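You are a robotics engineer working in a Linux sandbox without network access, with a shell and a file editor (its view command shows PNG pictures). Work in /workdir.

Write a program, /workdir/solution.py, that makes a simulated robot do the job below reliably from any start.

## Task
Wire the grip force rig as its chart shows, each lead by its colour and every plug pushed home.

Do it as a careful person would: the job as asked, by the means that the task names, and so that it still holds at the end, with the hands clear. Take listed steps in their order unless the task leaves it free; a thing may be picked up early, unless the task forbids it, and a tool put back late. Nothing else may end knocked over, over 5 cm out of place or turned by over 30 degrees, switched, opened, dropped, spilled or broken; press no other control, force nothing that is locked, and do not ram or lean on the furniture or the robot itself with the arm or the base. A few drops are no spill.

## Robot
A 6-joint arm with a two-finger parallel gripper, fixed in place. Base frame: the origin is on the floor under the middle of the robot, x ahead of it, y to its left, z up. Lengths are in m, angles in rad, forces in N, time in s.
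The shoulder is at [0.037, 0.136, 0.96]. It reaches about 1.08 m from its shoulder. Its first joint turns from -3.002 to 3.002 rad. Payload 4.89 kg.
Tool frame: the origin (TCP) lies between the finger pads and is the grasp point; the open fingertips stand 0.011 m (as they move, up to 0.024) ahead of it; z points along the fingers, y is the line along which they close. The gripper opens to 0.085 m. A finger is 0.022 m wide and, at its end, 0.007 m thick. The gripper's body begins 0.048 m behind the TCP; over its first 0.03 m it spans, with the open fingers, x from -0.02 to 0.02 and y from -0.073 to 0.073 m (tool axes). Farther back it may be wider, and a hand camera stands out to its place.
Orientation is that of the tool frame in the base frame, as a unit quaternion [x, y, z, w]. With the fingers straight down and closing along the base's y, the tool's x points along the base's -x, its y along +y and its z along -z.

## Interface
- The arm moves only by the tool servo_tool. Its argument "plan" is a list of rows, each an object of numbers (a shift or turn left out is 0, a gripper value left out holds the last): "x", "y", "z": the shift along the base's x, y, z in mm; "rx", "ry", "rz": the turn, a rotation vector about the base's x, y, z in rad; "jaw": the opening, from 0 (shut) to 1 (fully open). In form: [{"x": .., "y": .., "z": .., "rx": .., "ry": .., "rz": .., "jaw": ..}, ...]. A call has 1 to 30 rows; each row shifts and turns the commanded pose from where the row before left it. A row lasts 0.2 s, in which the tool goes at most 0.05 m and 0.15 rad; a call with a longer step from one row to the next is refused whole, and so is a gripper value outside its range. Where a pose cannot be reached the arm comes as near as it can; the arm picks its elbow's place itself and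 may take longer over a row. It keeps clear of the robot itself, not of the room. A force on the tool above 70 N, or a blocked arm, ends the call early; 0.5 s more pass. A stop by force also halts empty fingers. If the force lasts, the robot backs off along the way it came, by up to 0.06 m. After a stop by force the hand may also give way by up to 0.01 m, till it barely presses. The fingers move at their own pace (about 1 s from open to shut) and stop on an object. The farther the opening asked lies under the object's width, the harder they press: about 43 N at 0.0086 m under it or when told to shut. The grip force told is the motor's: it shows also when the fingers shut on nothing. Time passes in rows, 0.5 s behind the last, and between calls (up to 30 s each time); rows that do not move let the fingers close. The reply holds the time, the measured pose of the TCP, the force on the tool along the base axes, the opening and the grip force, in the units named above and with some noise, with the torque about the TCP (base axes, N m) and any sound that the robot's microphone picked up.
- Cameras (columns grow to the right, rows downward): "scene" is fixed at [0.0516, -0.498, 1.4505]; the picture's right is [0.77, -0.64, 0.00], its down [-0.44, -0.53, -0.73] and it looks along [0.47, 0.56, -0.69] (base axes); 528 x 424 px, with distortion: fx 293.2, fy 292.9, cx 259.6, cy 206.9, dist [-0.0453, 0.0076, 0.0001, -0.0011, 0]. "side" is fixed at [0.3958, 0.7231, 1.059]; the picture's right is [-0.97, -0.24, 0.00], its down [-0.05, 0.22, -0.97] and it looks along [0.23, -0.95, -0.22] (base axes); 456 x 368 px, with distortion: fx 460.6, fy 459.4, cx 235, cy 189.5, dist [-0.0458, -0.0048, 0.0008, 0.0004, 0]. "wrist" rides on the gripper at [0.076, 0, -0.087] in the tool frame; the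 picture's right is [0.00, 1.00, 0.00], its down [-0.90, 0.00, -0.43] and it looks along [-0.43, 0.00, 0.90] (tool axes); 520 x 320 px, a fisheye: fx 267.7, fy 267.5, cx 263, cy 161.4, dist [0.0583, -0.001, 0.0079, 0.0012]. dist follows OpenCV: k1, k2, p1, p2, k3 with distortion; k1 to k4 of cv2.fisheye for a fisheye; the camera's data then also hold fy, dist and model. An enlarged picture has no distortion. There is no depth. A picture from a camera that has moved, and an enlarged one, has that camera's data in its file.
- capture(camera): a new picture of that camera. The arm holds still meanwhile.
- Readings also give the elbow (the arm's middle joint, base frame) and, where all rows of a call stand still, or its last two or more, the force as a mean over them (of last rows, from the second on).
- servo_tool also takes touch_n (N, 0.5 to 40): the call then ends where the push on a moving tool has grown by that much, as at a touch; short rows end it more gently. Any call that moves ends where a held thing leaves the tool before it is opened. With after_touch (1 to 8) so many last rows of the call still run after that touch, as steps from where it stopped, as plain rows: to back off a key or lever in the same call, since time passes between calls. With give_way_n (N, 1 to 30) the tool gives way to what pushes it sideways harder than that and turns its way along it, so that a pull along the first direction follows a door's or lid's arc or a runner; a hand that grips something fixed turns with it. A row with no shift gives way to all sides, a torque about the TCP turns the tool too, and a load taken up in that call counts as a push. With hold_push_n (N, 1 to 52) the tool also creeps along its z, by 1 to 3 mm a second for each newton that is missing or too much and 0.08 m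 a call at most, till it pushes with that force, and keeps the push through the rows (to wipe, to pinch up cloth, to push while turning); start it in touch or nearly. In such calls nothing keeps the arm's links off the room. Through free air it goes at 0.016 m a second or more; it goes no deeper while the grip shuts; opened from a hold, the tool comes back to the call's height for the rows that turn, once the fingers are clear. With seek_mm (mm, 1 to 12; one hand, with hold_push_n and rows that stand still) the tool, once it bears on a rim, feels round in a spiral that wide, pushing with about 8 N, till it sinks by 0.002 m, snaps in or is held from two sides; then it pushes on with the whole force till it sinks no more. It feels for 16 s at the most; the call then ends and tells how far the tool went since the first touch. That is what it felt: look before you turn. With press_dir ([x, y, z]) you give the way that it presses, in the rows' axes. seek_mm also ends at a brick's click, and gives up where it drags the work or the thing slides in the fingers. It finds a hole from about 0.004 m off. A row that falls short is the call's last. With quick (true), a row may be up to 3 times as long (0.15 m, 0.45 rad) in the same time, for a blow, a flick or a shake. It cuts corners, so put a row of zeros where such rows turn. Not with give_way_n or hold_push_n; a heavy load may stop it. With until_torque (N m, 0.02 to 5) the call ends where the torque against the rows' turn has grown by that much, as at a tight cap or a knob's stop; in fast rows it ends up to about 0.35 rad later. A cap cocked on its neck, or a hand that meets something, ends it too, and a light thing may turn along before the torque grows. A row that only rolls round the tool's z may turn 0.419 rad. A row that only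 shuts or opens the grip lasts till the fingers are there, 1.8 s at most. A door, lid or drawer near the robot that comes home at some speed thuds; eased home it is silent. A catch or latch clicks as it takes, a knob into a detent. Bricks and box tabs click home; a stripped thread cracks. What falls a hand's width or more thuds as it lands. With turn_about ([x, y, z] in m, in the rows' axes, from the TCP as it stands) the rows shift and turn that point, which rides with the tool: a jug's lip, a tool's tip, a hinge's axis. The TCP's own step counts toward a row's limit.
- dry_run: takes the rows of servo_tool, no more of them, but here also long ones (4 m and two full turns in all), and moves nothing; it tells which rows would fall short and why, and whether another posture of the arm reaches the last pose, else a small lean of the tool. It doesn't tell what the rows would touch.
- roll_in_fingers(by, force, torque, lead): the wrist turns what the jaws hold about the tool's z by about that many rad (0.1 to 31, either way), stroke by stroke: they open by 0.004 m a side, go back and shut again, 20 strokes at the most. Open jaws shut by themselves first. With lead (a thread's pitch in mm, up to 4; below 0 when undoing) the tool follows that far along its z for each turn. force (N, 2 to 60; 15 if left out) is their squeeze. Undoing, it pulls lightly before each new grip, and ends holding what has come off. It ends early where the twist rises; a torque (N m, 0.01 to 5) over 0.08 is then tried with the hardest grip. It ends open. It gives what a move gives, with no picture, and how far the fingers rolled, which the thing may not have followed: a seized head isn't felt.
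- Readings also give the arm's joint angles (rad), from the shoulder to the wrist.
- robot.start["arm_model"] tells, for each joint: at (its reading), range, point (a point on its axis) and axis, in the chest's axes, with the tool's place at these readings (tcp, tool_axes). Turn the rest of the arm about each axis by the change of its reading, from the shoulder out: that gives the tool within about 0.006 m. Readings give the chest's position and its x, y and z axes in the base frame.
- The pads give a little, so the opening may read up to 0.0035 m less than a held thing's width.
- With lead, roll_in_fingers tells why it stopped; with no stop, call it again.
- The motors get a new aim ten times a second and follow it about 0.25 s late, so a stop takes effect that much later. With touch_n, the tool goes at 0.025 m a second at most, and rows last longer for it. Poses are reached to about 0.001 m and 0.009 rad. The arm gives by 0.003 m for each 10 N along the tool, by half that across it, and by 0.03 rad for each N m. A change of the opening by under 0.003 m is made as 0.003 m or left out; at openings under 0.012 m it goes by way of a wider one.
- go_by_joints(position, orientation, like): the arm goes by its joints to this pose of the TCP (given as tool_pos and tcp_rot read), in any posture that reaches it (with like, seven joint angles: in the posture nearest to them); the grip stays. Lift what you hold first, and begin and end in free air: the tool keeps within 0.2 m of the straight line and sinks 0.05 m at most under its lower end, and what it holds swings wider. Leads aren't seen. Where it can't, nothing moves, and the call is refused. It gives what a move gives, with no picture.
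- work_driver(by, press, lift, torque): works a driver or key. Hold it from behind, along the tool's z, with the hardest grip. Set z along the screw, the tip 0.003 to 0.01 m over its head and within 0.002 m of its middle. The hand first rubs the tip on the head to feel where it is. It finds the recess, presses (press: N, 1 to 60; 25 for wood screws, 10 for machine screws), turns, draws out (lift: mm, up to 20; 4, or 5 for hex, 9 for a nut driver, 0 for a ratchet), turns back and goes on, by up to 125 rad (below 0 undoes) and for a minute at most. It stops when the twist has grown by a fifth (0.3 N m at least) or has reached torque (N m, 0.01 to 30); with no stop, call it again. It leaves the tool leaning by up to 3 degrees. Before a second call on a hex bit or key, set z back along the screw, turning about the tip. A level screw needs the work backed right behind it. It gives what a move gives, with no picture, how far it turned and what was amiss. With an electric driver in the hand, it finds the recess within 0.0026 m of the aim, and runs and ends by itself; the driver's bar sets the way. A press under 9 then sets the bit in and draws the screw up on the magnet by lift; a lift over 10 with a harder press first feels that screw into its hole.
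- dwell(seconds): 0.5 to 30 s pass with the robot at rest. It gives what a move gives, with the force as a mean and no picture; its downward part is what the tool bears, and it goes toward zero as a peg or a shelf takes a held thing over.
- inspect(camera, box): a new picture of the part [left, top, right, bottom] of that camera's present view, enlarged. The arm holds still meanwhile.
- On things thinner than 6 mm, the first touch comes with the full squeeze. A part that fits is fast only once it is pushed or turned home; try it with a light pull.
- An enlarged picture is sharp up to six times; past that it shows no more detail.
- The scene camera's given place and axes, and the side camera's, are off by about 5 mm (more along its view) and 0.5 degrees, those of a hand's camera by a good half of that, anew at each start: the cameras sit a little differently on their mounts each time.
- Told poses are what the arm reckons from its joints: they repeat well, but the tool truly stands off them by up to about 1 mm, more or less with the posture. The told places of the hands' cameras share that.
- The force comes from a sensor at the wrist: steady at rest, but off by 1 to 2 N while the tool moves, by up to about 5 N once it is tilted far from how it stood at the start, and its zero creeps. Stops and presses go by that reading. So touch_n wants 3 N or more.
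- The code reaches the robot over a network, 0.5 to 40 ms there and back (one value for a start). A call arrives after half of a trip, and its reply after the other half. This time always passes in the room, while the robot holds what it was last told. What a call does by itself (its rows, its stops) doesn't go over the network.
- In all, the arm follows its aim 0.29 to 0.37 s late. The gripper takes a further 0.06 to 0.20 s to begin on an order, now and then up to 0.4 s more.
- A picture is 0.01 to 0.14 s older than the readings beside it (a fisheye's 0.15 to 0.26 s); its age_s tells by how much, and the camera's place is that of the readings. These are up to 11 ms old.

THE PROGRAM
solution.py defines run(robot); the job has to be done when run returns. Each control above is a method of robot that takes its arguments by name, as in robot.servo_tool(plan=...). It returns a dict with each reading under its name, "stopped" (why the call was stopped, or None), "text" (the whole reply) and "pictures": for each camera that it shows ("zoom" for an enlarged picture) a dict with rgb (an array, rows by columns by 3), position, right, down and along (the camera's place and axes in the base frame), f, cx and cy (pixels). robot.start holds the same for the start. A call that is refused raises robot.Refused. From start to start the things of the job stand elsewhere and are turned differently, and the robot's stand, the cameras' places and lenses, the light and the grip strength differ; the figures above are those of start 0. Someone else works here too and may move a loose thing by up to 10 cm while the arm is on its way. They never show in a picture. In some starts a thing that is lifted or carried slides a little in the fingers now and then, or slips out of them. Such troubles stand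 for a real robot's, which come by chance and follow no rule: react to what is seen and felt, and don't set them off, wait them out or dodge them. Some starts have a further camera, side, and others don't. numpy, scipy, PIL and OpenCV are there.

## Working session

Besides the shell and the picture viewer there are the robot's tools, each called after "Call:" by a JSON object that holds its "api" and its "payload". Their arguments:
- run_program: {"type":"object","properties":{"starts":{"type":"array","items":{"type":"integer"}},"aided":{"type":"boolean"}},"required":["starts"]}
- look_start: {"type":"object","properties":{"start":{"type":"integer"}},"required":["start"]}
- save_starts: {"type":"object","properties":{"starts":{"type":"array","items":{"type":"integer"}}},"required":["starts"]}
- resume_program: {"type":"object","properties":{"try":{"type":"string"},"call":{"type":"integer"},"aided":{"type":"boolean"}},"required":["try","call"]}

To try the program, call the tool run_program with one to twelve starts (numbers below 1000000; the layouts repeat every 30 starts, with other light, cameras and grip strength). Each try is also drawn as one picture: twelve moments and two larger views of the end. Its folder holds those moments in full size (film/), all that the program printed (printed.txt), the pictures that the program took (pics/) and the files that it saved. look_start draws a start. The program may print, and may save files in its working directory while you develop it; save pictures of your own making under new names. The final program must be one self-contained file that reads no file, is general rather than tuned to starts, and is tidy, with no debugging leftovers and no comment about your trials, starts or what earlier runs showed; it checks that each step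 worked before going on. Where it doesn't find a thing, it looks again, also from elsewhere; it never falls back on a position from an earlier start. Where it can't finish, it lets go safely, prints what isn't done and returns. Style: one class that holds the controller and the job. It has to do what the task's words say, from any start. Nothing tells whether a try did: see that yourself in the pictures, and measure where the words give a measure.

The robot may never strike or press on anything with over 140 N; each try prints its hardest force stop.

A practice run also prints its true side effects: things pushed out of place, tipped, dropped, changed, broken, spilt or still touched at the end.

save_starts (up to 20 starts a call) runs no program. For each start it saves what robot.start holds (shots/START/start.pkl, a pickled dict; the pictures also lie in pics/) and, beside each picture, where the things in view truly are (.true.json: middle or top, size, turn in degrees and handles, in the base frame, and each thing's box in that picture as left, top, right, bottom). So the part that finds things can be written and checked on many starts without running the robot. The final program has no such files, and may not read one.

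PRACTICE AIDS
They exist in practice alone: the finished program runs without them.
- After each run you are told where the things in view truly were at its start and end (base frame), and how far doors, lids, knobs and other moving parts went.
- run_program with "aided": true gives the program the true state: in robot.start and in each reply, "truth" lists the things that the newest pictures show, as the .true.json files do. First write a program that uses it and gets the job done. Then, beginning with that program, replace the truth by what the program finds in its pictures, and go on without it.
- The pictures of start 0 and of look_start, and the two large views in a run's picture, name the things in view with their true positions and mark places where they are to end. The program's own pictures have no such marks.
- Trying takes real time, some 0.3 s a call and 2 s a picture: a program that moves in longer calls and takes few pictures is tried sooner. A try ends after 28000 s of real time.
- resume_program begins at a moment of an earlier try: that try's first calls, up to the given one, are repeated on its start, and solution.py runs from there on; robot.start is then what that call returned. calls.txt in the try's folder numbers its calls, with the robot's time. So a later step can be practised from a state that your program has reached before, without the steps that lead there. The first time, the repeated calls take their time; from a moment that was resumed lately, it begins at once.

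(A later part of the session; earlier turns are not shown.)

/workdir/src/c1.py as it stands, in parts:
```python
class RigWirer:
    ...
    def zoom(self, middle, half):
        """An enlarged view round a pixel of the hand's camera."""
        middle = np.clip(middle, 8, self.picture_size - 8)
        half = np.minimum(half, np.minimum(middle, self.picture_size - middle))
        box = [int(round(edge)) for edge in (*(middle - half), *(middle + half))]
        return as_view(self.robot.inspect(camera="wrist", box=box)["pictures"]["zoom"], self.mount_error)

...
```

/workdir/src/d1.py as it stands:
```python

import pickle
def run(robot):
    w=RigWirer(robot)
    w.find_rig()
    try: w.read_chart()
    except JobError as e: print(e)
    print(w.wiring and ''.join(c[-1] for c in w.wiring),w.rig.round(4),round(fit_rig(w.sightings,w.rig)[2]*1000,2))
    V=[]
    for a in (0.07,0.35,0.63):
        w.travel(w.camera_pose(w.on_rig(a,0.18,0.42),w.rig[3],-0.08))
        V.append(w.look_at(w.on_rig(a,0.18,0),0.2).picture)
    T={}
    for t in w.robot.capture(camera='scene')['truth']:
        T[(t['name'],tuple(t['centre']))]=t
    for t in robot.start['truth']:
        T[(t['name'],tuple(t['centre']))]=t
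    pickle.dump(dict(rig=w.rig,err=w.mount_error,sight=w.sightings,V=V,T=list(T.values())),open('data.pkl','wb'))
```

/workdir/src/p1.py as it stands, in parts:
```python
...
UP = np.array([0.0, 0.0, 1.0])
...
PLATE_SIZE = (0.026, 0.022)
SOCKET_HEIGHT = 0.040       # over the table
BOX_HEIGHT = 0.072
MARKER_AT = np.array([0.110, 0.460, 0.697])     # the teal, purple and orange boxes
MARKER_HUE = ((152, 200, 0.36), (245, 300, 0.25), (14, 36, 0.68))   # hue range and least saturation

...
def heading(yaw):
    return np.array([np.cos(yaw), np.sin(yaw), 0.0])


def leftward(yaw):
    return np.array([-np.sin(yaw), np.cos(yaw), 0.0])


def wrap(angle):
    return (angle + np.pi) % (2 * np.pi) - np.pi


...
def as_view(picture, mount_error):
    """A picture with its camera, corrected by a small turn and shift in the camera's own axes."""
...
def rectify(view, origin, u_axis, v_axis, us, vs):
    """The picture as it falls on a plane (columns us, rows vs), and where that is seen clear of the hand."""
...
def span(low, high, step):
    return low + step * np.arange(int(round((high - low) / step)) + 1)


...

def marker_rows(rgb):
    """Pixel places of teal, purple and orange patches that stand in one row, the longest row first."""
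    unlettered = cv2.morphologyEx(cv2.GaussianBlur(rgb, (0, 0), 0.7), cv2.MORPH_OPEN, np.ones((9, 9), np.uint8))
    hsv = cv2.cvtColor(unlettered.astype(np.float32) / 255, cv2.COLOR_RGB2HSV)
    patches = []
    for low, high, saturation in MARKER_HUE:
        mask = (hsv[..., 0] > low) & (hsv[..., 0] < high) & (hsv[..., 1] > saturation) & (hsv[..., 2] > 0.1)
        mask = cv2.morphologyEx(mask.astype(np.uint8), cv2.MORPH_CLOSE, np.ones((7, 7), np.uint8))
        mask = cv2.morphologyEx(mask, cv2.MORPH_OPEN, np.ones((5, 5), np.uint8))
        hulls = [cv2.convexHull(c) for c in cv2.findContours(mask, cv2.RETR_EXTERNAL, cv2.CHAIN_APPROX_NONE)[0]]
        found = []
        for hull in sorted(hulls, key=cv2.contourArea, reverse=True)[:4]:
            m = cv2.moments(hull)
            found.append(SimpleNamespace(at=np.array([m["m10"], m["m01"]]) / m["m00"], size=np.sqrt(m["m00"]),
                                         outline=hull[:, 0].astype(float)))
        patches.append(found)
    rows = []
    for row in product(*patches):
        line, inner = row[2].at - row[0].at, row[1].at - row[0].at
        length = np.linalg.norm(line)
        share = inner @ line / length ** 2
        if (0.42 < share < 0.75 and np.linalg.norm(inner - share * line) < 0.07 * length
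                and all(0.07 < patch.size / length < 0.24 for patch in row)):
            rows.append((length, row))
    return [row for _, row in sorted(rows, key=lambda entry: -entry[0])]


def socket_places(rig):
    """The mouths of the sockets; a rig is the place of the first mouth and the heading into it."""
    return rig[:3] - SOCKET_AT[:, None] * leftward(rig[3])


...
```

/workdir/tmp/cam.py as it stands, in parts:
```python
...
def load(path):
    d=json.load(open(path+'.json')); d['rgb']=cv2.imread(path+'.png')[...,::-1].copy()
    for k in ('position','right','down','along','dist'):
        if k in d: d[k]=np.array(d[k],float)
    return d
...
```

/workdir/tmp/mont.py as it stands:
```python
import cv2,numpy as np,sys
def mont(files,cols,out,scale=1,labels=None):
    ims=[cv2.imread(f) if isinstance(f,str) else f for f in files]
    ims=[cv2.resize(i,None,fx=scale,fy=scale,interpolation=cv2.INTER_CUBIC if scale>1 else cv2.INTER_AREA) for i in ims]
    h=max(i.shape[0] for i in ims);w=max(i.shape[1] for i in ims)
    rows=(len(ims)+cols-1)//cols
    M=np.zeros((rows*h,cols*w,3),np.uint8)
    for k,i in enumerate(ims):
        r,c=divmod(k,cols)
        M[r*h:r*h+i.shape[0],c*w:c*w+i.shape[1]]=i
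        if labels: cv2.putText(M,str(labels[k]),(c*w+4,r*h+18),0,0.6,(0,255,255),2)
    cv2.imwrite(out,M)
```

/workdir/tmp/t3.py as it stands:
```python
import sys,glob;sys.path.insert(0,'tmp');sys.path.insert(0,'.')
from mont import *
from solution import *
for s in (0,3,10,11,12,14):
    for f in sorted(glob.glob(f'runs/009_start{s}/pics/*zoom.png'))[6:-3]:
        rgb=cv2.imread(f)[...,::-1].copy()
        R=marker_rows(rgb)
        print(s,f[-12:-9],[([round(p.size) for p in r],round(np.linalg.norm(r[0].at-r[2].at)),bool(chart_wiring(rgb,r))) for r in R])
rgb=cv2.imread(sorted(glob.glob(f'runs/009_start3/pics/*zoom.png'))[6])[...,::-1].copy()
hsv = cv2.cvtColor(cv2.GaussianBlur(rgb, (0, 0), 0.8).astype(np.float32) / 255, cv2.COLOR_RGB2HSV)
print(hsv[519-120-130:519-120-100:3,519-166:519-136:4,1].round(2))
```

View /workdir/tmp/a.png

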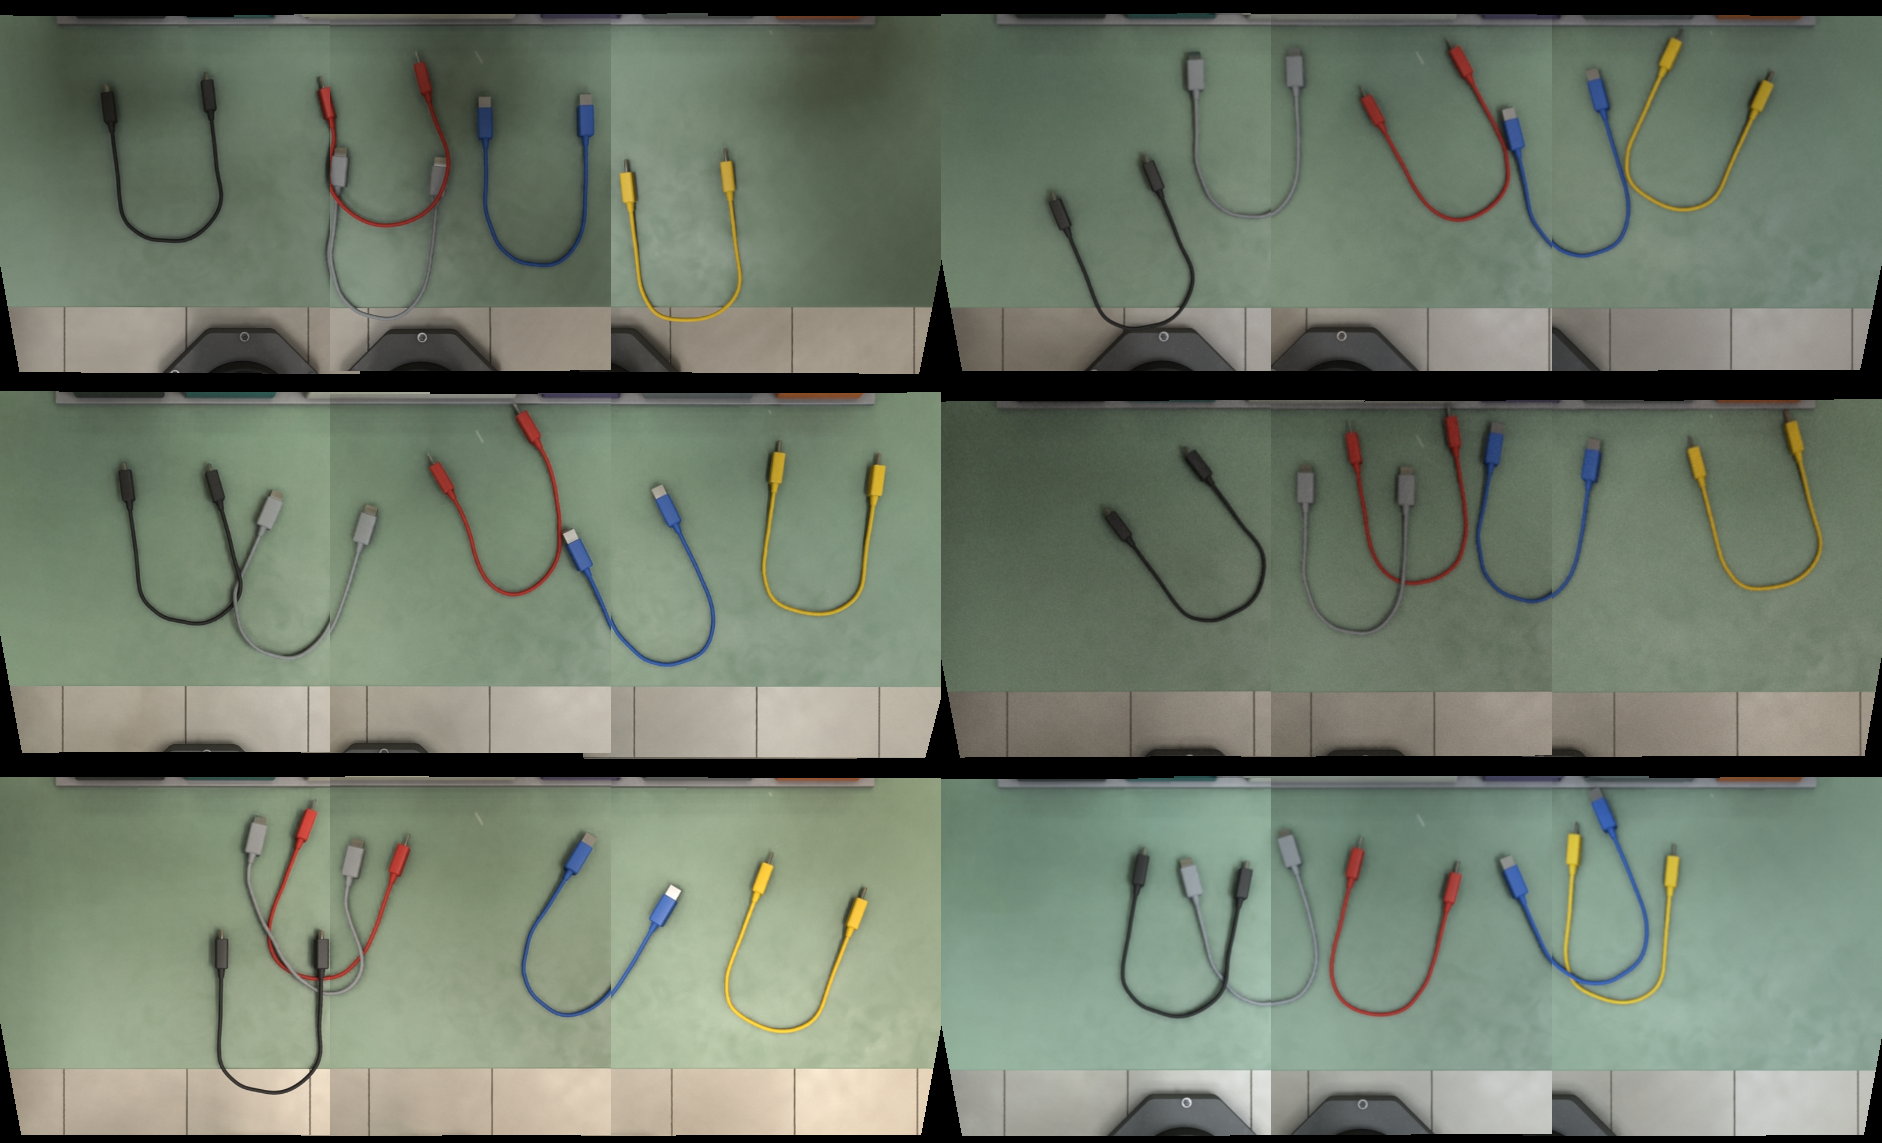

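```bash
cd /workdir; python3 - <<'E'
import cv2,glob,numpy as np
np.set_printoptions(linewidth=200,suppress=True)
for s,(u,v) in ((3,(151,117)),(11,(137,117)),(14,(238,119))):
    rgb=cv2.imread(sorted(glob.glob(f'runs/009_start{s}/pics/*zoom.png'))[6])[...,::-1].copy()
    un = cv2.morphologyEx(cv2.GaussianBlur(rgb, (0, 0), 0.7), cv2.MORPH_OPEN, np.ones((9, 9), np.uint8))
    hsv = cv2.cvtColor(un.astype(np.float32) / 255, cv2.COLOR_RGB2HSV)[::-1,::-1]
    p=hsv[120+v-11:120+v+11,u-11:u+11].reshape(-1,3); print(s,np.percentile(p,[5,50,95],axis=0).T.round(2).tolist(),'table',np.percentile(hsv[440:500].reshape(-1,3),[5,50,95],axis=0).T.round(2).tolist())
E
```

```text
3 [[166.36, 176.92, 181.09], [0.19, 0.35, 0.51], [0.43, 0.44, 0.45]] table [[40.0, 109.57, 268.64], [0.05, 0.16, 0.35], [0.25, 0.55, 0.88]]
11 [[161.05, 175.38, 180.0], [0.18, 0.31, 0.51], [0.35, 0.36, 0.39]] table [[35.0, 101.74, 270.86], [0.06, 0.17, 0.37], [0.23, 0.47, 0.78]]
14 [[181.76, 184.29, 185.11], [0.27, 0.41, 0.55], [0.48, 0.48, 0.5]] table [[80.0, 138.95, 259.02], [0.02, 0.16, 0.38], [0.28, 0.58, 0.86]]
```

```bash
cd /workdir; python3 - <<'E'
s=open('src/p1.py').read()
s=s.replace('def marker_rows(rgb):','def marker_rows(rgb, strictness):').replace("(hsv[..., 1] > saturation) & (hsv[..., 2] > 0.1)","(hsv[..., 2] > 0.1)\n        mask &= hsv[..., 1] > strictness * saturation")
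s=s.replace("(152, 200, 0.36)","(156, 200, 0.38)")
s=s.replace('''def socket_places(rig):''','''def any_marker_rows(rgb):
    return marker_rows(rgb, 1.0)[:2] + marker_rows(rgb, 0.6)[:2]


def socket_places(rig):''')
s=s.replace("SOCKET_HEIGHT = 0.040 ","SOCKET_HEIGHT = 0.039 ")
open('src/p1.py','w').write(s)
s=open('src/c1.py').read()
s=s.replace('marker_rows(','any_marker_rows(')
open('src/c1.py','w').write(s)
E
cat > src/p2.py <<'E'


# ---------------------------------------------------------------- leads on the table

COLOURS = ("black", "grey", "red", "blue", "yellow")
PLUGS = {   # the body's width and height and the length of the pin in front of it
    "barrel": SimpleNamespace(width=0.013, height=0.012, pin=0.0095),
    "flat": SimpleNamespace(width=0.016, height=0.010, pin=0.009),
    "square": SimpleNamespace(width=0.015, height=0.013, pin=0.013),
    "jack": SimpleNamespace(width=0.012, height=0.012, pin=0.014)}
BODY_LENGTH = 0.030
SLEEVE_LENGTH = 0.009
CORD_WIDTH = 0.004
MAP_HEIGHT = 0.009          # top views are drawn on the plane this far over the table


def ramp(values, low, high):
    return np.clip((values - low) / (high - low), 0, 1)


def colour_shares(image, step):
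    """How much each pixel of a top view looks like each lead colour, judged against the table round it."""
    smooth = cv2.GaussianBlur(image, (0, 0), 0.0005 / step)
    coarse = cv2.resize(smooth, None, fx=step / 0.002, fy=step / 0.002, interpolation=cv2.INTER_AREA)
    ground = cv2.medianBlur(np.clip(coarse, 0, 255).astype(np.uint8), 29).astype(np.float32)
    ground = cv2.resize(cv2.GaussianBlur(ground, (0, 0), 1.5), image.shape[1::-1])
    ratio = np.log((smooth + 4) / (ground + 4))
    light, redder, bluer = ratio[..., 1], ratio[..., 0] - ratio[..., 1], ratio[..., 2] - ratio[..., 1]
    red = ramp(redder, 0.45, 0.75) * ramp(bluer, -0.5, -0.3)
    blue = ramp(bluer - redder, 0.3, 0.55) * ramp(bluer, 0.2, 0.35)
    yellow = ramp(-bluer, 0.25, 0.5) * ramp(light, -0.6, -0.3) * (1 - red)
    plain = 1 - np.maximum.reduce([red, blue, yellow])
    neutral = ramp(np.minimum(redder, bluer), 0.05, 0.13)
    black = plain * ramp(-light, 0.35, 0.6) * np.maximum(neutral, ramp(-light, 0.7, 0.9))
    grey = plain * neutral * ramp(light, -0.5, -0.3)
    return dict(zip(COLOURS, (black, grey, red, blue, yellow))), ground
E
cat src/p1.py src/p2.py src/c1.py src/d1.py > solution.py; sed -i 's/R=marker_rows/R=any_marker_rows/' tmp/t3.py; python3 tmp/t3.py | head -24 | cut -c1-100 | awk 'NR%3==0'; cat > tmp/t4.py <<'E'
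import sys,glob,pickle;sys.path.insert(0,'tmp');sys.path.insert(0,'.')
from mont import *
from solution import *
ims=[]
C=dict(black=(0,0,0),grey=(255,0,255),red=(255,0,0),blue=(0,0,255),yellow=(255,200,0))
for s in (0,3,10,11,12,14):
    D=pickle.load(open(f'runs/009_start{s}/data.pkl','rb')); rig=D['rig']
    us=span(-0.12,0.82,0.001); vs=span(0.0,0.3,0.001); out=np.zeros((len(vs),len(us),3)); best=np.full(out.shape[:2],9.)
    for p,a in zip(D['V'],(0.07,0.35,0.63)):
        v=as_view(p,D['err']); im,ins,cl=rectify(v,rig[:3]-0.032*UP,-leftward(rig[3]),-heading(rig[3]),us,vs)
        sh,g=colour_shares(im,0.001); o=np.full(im.shape,255.)
        for c in COLOURS: o+=sh[c][...,None]*(np.array(C[c])-255.)
        d=np.where(ins&cl,abs(us-a)[None],9); m=d<best; out[m]=o[m]; best[m]=d[m]
    ims.append(np.clip(out[:,60:-60,::-1],0,255).astype(np.uint8))
mont(ims,2,'tmp/a.png',1)
E
python3 tmp/t4.py
```

```text
3 019 [([25, 26, 27], 204, True)]
3 026 [([24, 26, 28], 200, True)]
11 020 [([25, 27, 31], 206, True)]
11 027 [([25, 26, 30], 204, True)]
12 026 []
12 033 []
14 018 [([22, 27, 27], 217, True), ([30, 29, 32], 220, True)]
14 026 [([22, 27, 26], 211, True), ([29, 28, 31], 212, True)]
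```

View /workdir/tmp/a.png

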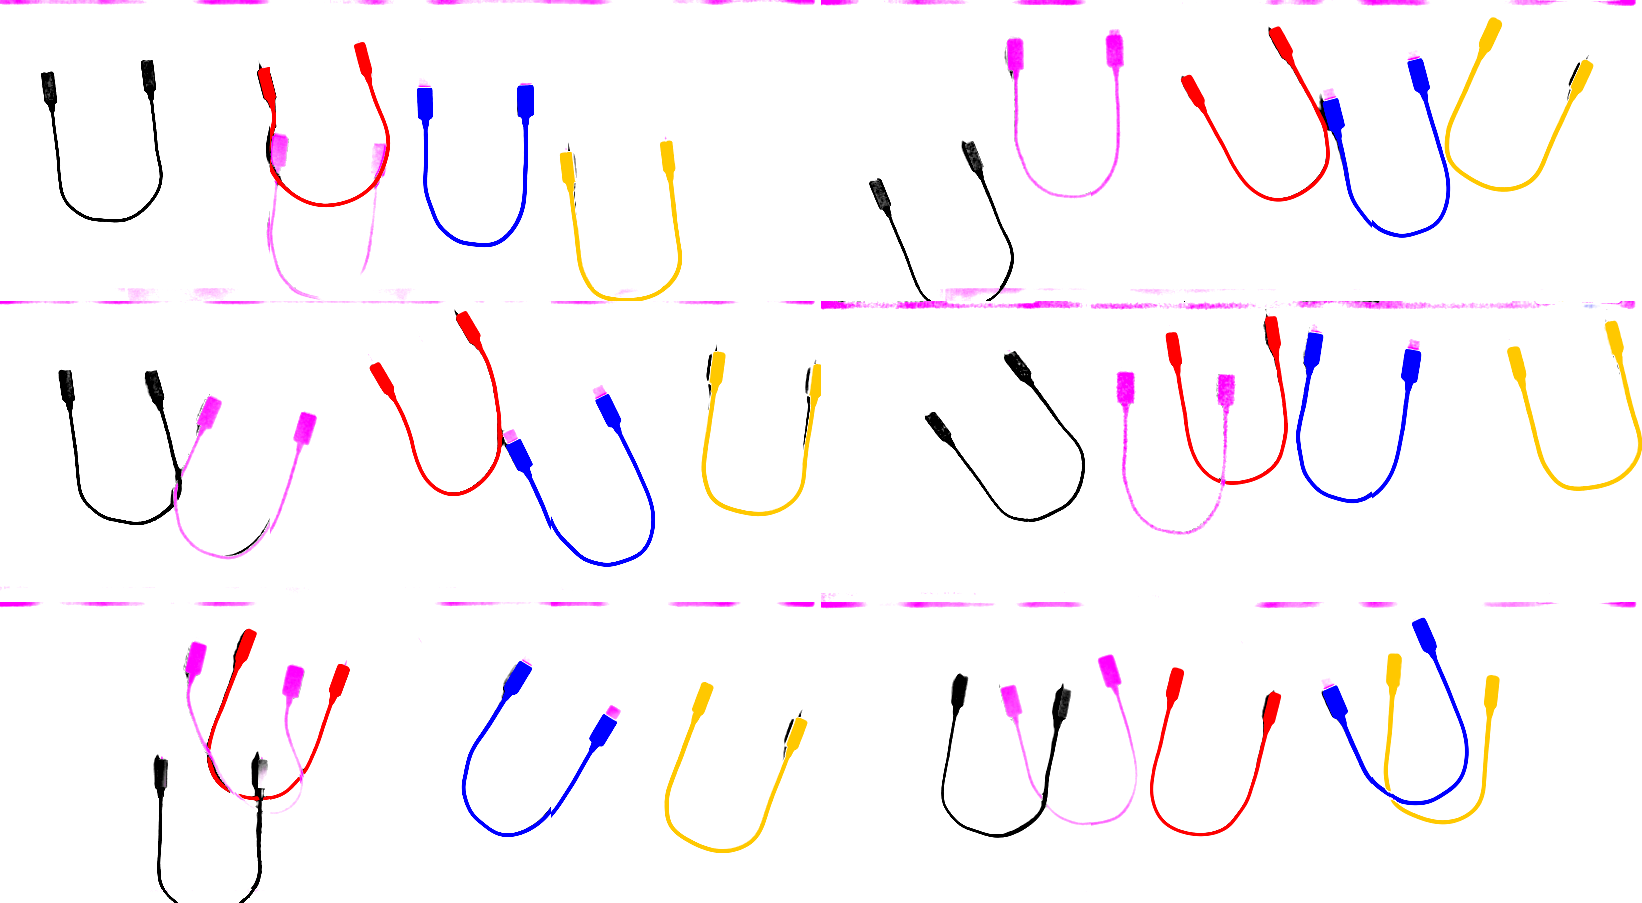

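```bash
cd /workdir; cat > tmp/t5.py <<'E'
import sys,glob,pickle;sys.path.insert(0,'tmp');sys.path.insert(0,'.')
from mont import *
from solution import *
np.set_printoptions(precision=2,suppress=True,linewidth=200)
ims=[];ims2=[]
for s in (0,3,10,11,12,14):
    D=pickle.load(open(f'runs/009_start{s}/data.pkl','rb')); rig=D['rig']
    for t in D['T']:
        if t['name'] not in('black plug','grey plug'): continue
        a=np.radians(t['yaw']+90); c=np.array(t['centre']); al=(rig[:3]-c)@leftward(rig[3])
        v=as_view(D['V'][int(np.argmin(abs(np.array((0.07,0.35,0.63))-al)))],D['err'])
        c[2]=rig[2]-0.03
        im,_,_=rectify(v,c,-leftward(a),-heading(a),span(-0.06,0.06,0.001),span(-0.06,0.08,0.001))
        sh,g=colour_shares(im,0.001); r=np.log((cv2.GaussianBlur(im,(0,0),0.5)+4)/(g+4)); m=(r[...,0]+r[...,2])/2-r[...,1]; L=r.mean(2)
        gg=np.log(g[...,1]+4)-np.log((g[...,0]+4)*(g[...,2]+4))/2
        b=(slice(50,70),slice(57,64))
        print(s,t['name'][:5],'table',np.median(gg).round(2),'noise',(1.48*np.median(abs(m))).round(3),'m',np.percentile(m[b],[10,50,90]),'L',np.percentile(L[b],[10,50,90]),'r-b',np.median((r[...,0]-r[...,2])[b]).round(2))
        ims.append(np.vstack([im[25:,35:86,::-1],np.dstack([128+m[25:,35:86]*500]*3)]).clip(0,255).astype(np.uint8))
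mont(ims,24,'tmp/a.png',1.5)
E
python3 tmp/t5.py | awk 'NR%2==0'
```

```text
0 black table 0.15 noise 0.005 m [0.14 0.15 0.16] L [-0.72 -0.69 -0.67] r-b 0.03
0 grey  table 0.12 noise 0.019 m [0.09 0.1  0.19] L [-0.05  0.05  0.14] r-b -0.05
3 black table 0.15 noise 0.007 m [0.13 0.14 0.15] L [-0.65 -0.59 -0.55] r-b 0.05
3 grey  table 0.16 noise 0.01 m [0.14 0.14 0.15] L [0.13 0.16 0.18] r-b -0.03
10 black table 0.17 noise 0.007 m [0.14 0.15 0.16] L [-0.79 -0.76 -0.74] r-b 0.04
10 grey  table 0.17 noise 0.005 m [0.13 0.14 0.14] L [0.12 0.14 0.16] r-b -0.03
11 black table 0.15 noise 0.011 m [0.07 0.14 0.17] L [-0.83 -0.76 -0.68] r-b 0.03
11 grey  table 0.14 noise 0.022 m [0.12 0.13 0.14] L [0.12 0.15 0.17] r-b -0.03
12 black table 0.12 noise 0.012 m [0.07 0.09 0.11] L [-0.43 -0.37 -0.31] r-b -0.03
12 grey  table 0.14 noise 0.015 m [0.13 0.14 0.14] L [0.14 0.15 0.17] r-b -0.03
14 black table 0.13 noise 0.007 m [0.12 0.13 0.14] L [-0.65 -0.61 -0.57] r-b 0.02
14 grey  table 0.15 noise 0.008 m [0.13 0.14 0.14] L [0.12 0.12 0.13] r-b -0.02
```

View /workdir/tmp/a.png

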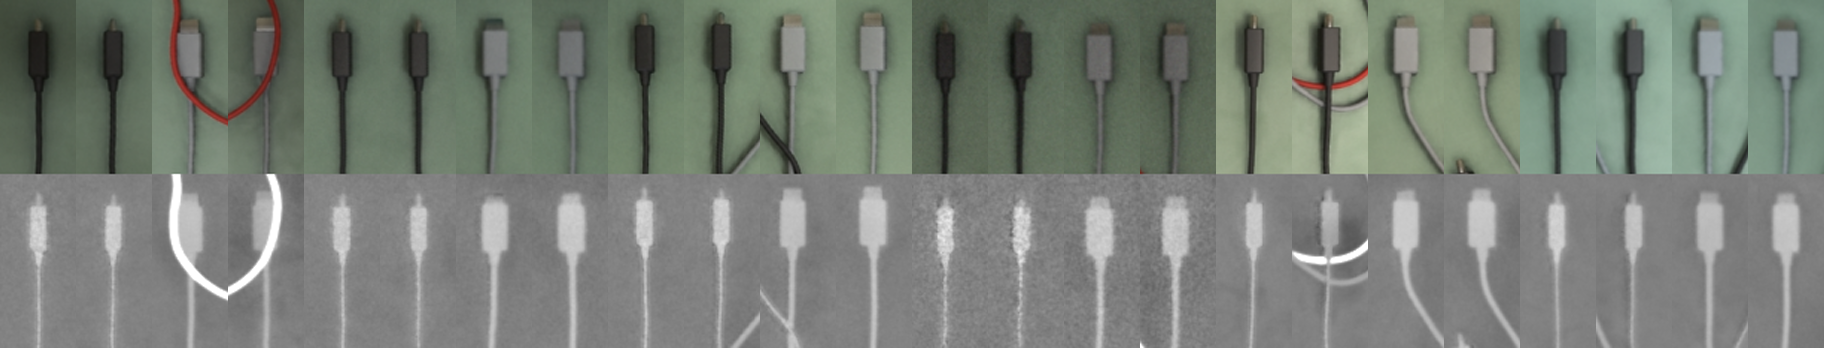

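```bash
cd /workdir; python3 - <<'E'
s=open('src/p2.py').read()
a=s.index('def colour_shares')
s=s[:a]+'''def local_median(values, step):
    """The median over some six centimetres round each pixel, of values that lie near their overall median."""
    middle = np.median(values)
    coarse = cv2.resize(values - middle, None, fx=step / 0.002, fy=step / 0.002, interpolation=cv2.INTER_AREA)
    gain = 120 / np.clip(np.percentile(abs(coarse), 90), 0.2, None)
    coarse = cv2.medianBlur(np.clip(128.5 + gain * coarse, 0, 255).astype(np.uint8), 31).astype(np.float32)
    return middle + (cv2.resize(cv2.GaussianBlur(coarse, (0, 0), 1.5), values.shape[::-1]) - 128) / gain


def tints(image):
    """Lightness, lack of green, and red over blue, as logarithms: shade changes only the first."""
    red, green, blue = np.moveaxis(np.log(image + 4), -1, 0)
    return (red + green + blue) / 3, (red + blue) / 2 - green, red - blue


def colour_shares(image, step):
    """How much each pixel of a top view looks like each lead colour, judged against the table round it."""
    channels = tints(cv2.GaussianBlur(image, (0, 0), 0.0005 / step))
    grounds = [local_median(channel, step) for channel in channels]
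    light, ungreen, warm = (channel - ground for channel, ground in zip(channels, grounds))
    table = ramp(-grounds[1], 0.04, 0.08)
    red = ramp(ungreen, 0.25, 0.45) * ramp(warm, 0.2, 0.5)
    blue = ramp(-warm, 0.3, 0.6)
    yellow = ramp(warm, 0.45, 0.8) * ramp(-ungreen, -0.05, 0.05)
    plain = ramp(cv2.GaussianBlur(ungreen, (0, 0), 0.0005 / step), 0.035, 0.085) * ramp(-abs(warm), -0.3, -0.18)
    black = np.maximum(plain * ramp(-light, 0.15, 0.3), ramp(-light, 0.75, 0.95) * ramp(-abs(warm), -0.3, -0.18))
    grey = plain * ramp(light, -0.3, -0.15)
    return {colour: share * table for colour, share in zip(COLOURS, (black, grey, red, blue, yellow))}


def plug_template(shape, angle, step):
    """Weights that sum to one on a plug whose body's middle is at their centre, pointing at that angle."""
    columns, rows = np.meshgrid(span(-0.032, 0.032, step), span(-0.032, 0.032, step))
    ahead = -rows * np.cos(angle) - columns * np.sin(angle)
    aside = abs(rows * np.sin(angle) - columns * np.cos(angle))

    def box(rear, front, half_width):
        return np.clip(np.minimum.reduce([ahead - rear, front - ahead, half_width - aside]) / step + 0.5, 0, 1)

    half = BODY_LENGTH / 2
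    solid = np.maximum(box(-half, half, shape.width / 2), box(-half - SLEEVE_LENGTH - 0.005, 0, 0.0025))
    unsure = np.maximum(box(0, half + shape.pin, shape.pin_width / 2), box(-0.04, 0, 0.0042))
    empty = box(-half - 0.012, half + shape.pin + 0.003, shape.width / 2 + 0.004) * (1 - solid) * (1 - unsure)
    return (solid / solid.sum() - empty / empty.sum()).astype(np.float32)


def best_plugs(share, shape, step, angles, count):
    """Score, column, row and angle (to the left of the picture's up) of the best places for a plug."""
    scores = np.array([cv2.filter2D(share.astype(np.float32), -1, plug_template(shape, angle, step),
                                    borderType=cv2.BORDER_CONSTANT) for angle in angles])
    best, found = scores.max(axis=0), []
    for _ in range(count):
        row, column = np.unravel_index(best.argmax(), best.shape)
        found.append((float(best[row, column]), column, row, angles[scores[:, row, column].argmax()]))
        cv2.circle(best, (int(column), int(row)), int(0.017 / step), -1.0, -1)
    return found
'''
s=s.replace("pin=0.0095)","pin=0.0095, pin_width=0.0055)").replace("pin=0.009)","pin=0.009, pin_width=0.012)").replace("pin=0.013)","pin=0.013, pin_width=0.012)").replace("pin=0.014)","pin=0.014, pin_width=0.0035)")
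s=s.replace("the length of the pin in front of it","the length and width of the pin in front of it")
open('src/p2.py','w').write(s)
E
cat src/p1.py src/p2.py src/c1.py src/d1.py > solution.py; cat > tmp/t4.py <<'E'
import sys,glob,pickle,time;sys.path.insert(0,'tmp');sys.path.insert(0,'.')
from mont import *
from solution import *
ims=[]
C=dict(black=(0,0,0),grey=(255,0,255),red=(255,0,0),blue=(0,0,255),yellow=(255,200,0))
K=dict(zip(COLOURS,'barrel flat jack square jack'.split()))
for s in (0,3,10,11,12,14):
    D=pickle.load(open(f'runs/009_start{s}/data.pkl','rb')); rig=D['rig']; t0=time.time()
    us=span(-0.12,0.82,0.001); vs=span(0.0,0.3,0.001); out={c:np.zeros((len(vs),len(us))) for c in C}; best=np.full((len(vs),len(us)),9.)
    for p,a in zip(D['V'],(0.07,0.35,0.63)):
        v=as_view(p,D['err']); im,ins,cl=rectify(v,rig[:3]-0.030*UP,-leftward(rig[3]),-heading(rig[3]),us,vs)
        sh=colour_shares(im,0.001)
        d=np.where(ins&cl,abs(us-a)[None],9); m=d<best; best[m]=d[m]
        for c in C: out[c][m]=sh[c][m]
    o=np.full((len(vs),len(us),3),255.); L=[]
    for c in COLOURS:
        o+=out[c][...,None]*(np.array(C[c])-255.)
        B=best_plugs(out[c],PLUGS[K[c]],0.001,np.radians(np.arange(-180,180,6)),3)
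        for sc,col,row,an in B[:2]:
            P=rig[:3]-us[col]*leftward(rig[3])-vs[row]*heading(rig[3]); T=min((t for t in D['T'] if t['name']==c+' plug'),key=lambda t:np.linalg.norm(t['centre'][:2]-P[:2]))
            a=np.radians(T['yaw']+90); e=P-T['centre']+heading(a)*(PLUGS[K[c]].pin-0.009)/2
            L.append(f"{sc:.2f}({e@heading(a)*1000:.0f},{e@leftward(a)*1000:.0f},{np.degrees(wrap(an-a)):.0f})")
        L.append(f'[{B[2][0]:.2f}]')
    print(s,' '.join(L),round(time.time()-t0,1))
    ims.append(np.clip(o[:,60:-60,::-1],0,255).astype(np.uint8))
mont(ims,2,'tmp/a.png',0.9)
E
python3 tmp/t4.py
```

```text
0 0.92(-0,-0,-1) 0.91(0,1,-1) [0.59] 0.82(-0,1,0) 0.69(6,3,-6) [0.53] 0.90(0,1,-2) 0.90(0,1,-2) [0.62] 0.94(-1,1,-1) 0.90(-0,1,-1) [0.52] 0.92(0,-0,0) 0.90(0,-1,0) [0.62] 28.5
3 0.90(-1,0,2) 0.90(-1,0,2) [0.55] 0.91(0,-2,-2) 0.87(0,-1,-2) [0.45] 0.91(1,0,1) 0.91(-0,1,1) [0.62] 0.91(-1,-0,-2) 0.90(-2,-1,3) [0.49] 0.89(1,-1,1) 0.89(1,-0,1) [0.62] 27.2
10 0.90(3,1,-1) 0.90(3,1,2) [0.56] 0.93(3,3,-1) 0.92(4,1,-1) [0.48] 0.92(4,-1,-1) 0.91(3,-1,-1) [0.63] 0.92(4,-1,-2) 0.90(2,-1,-2) [0.54] 0.88(5,2,1) 0.82(4,3,1) [0.62] 27.7
11 0.90(-1,4,-1) 0.88(-2,3,-1) [0.57] 0.91(-3,2,1) 0.90(-3,3,1) [0.53] 0.91(-2,3,3) 0.88(-4,3,-3) [0.61] 0.91(-2,1,-3) 0.88(-3,2,3) [0.55] 0.91(-1,3,-3) 0.87(-1,3,-3) [0.63] 27.1
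12 0.91(2,1,0) 0.78(3,2,0) [0.57] 0.93(3,-0,1) 0.92(3,1,1) [0.47] 0.92(2,1,2) 0.90(2,1,2) [0.63] 0.93(2,1,1) 0.90(1,1,1) [0.54] 0.92(2,1,3) 0.90(3,1,-3) [0.62] 27.8
14 0.89(-0,2,-1) 0.86(1,2,-1) [0.55] 0.92(1,-0,-2) 0.91(0,1,1) [0.46] 0.91(0,0,2) 0.90(-0,1,2) [0.61] 0.93(-1,0,1) 0.89(-1,1,1) [0.51] 0.92(-1,0,0) 0.88(0,1,-1) [0.62] 25.2
```

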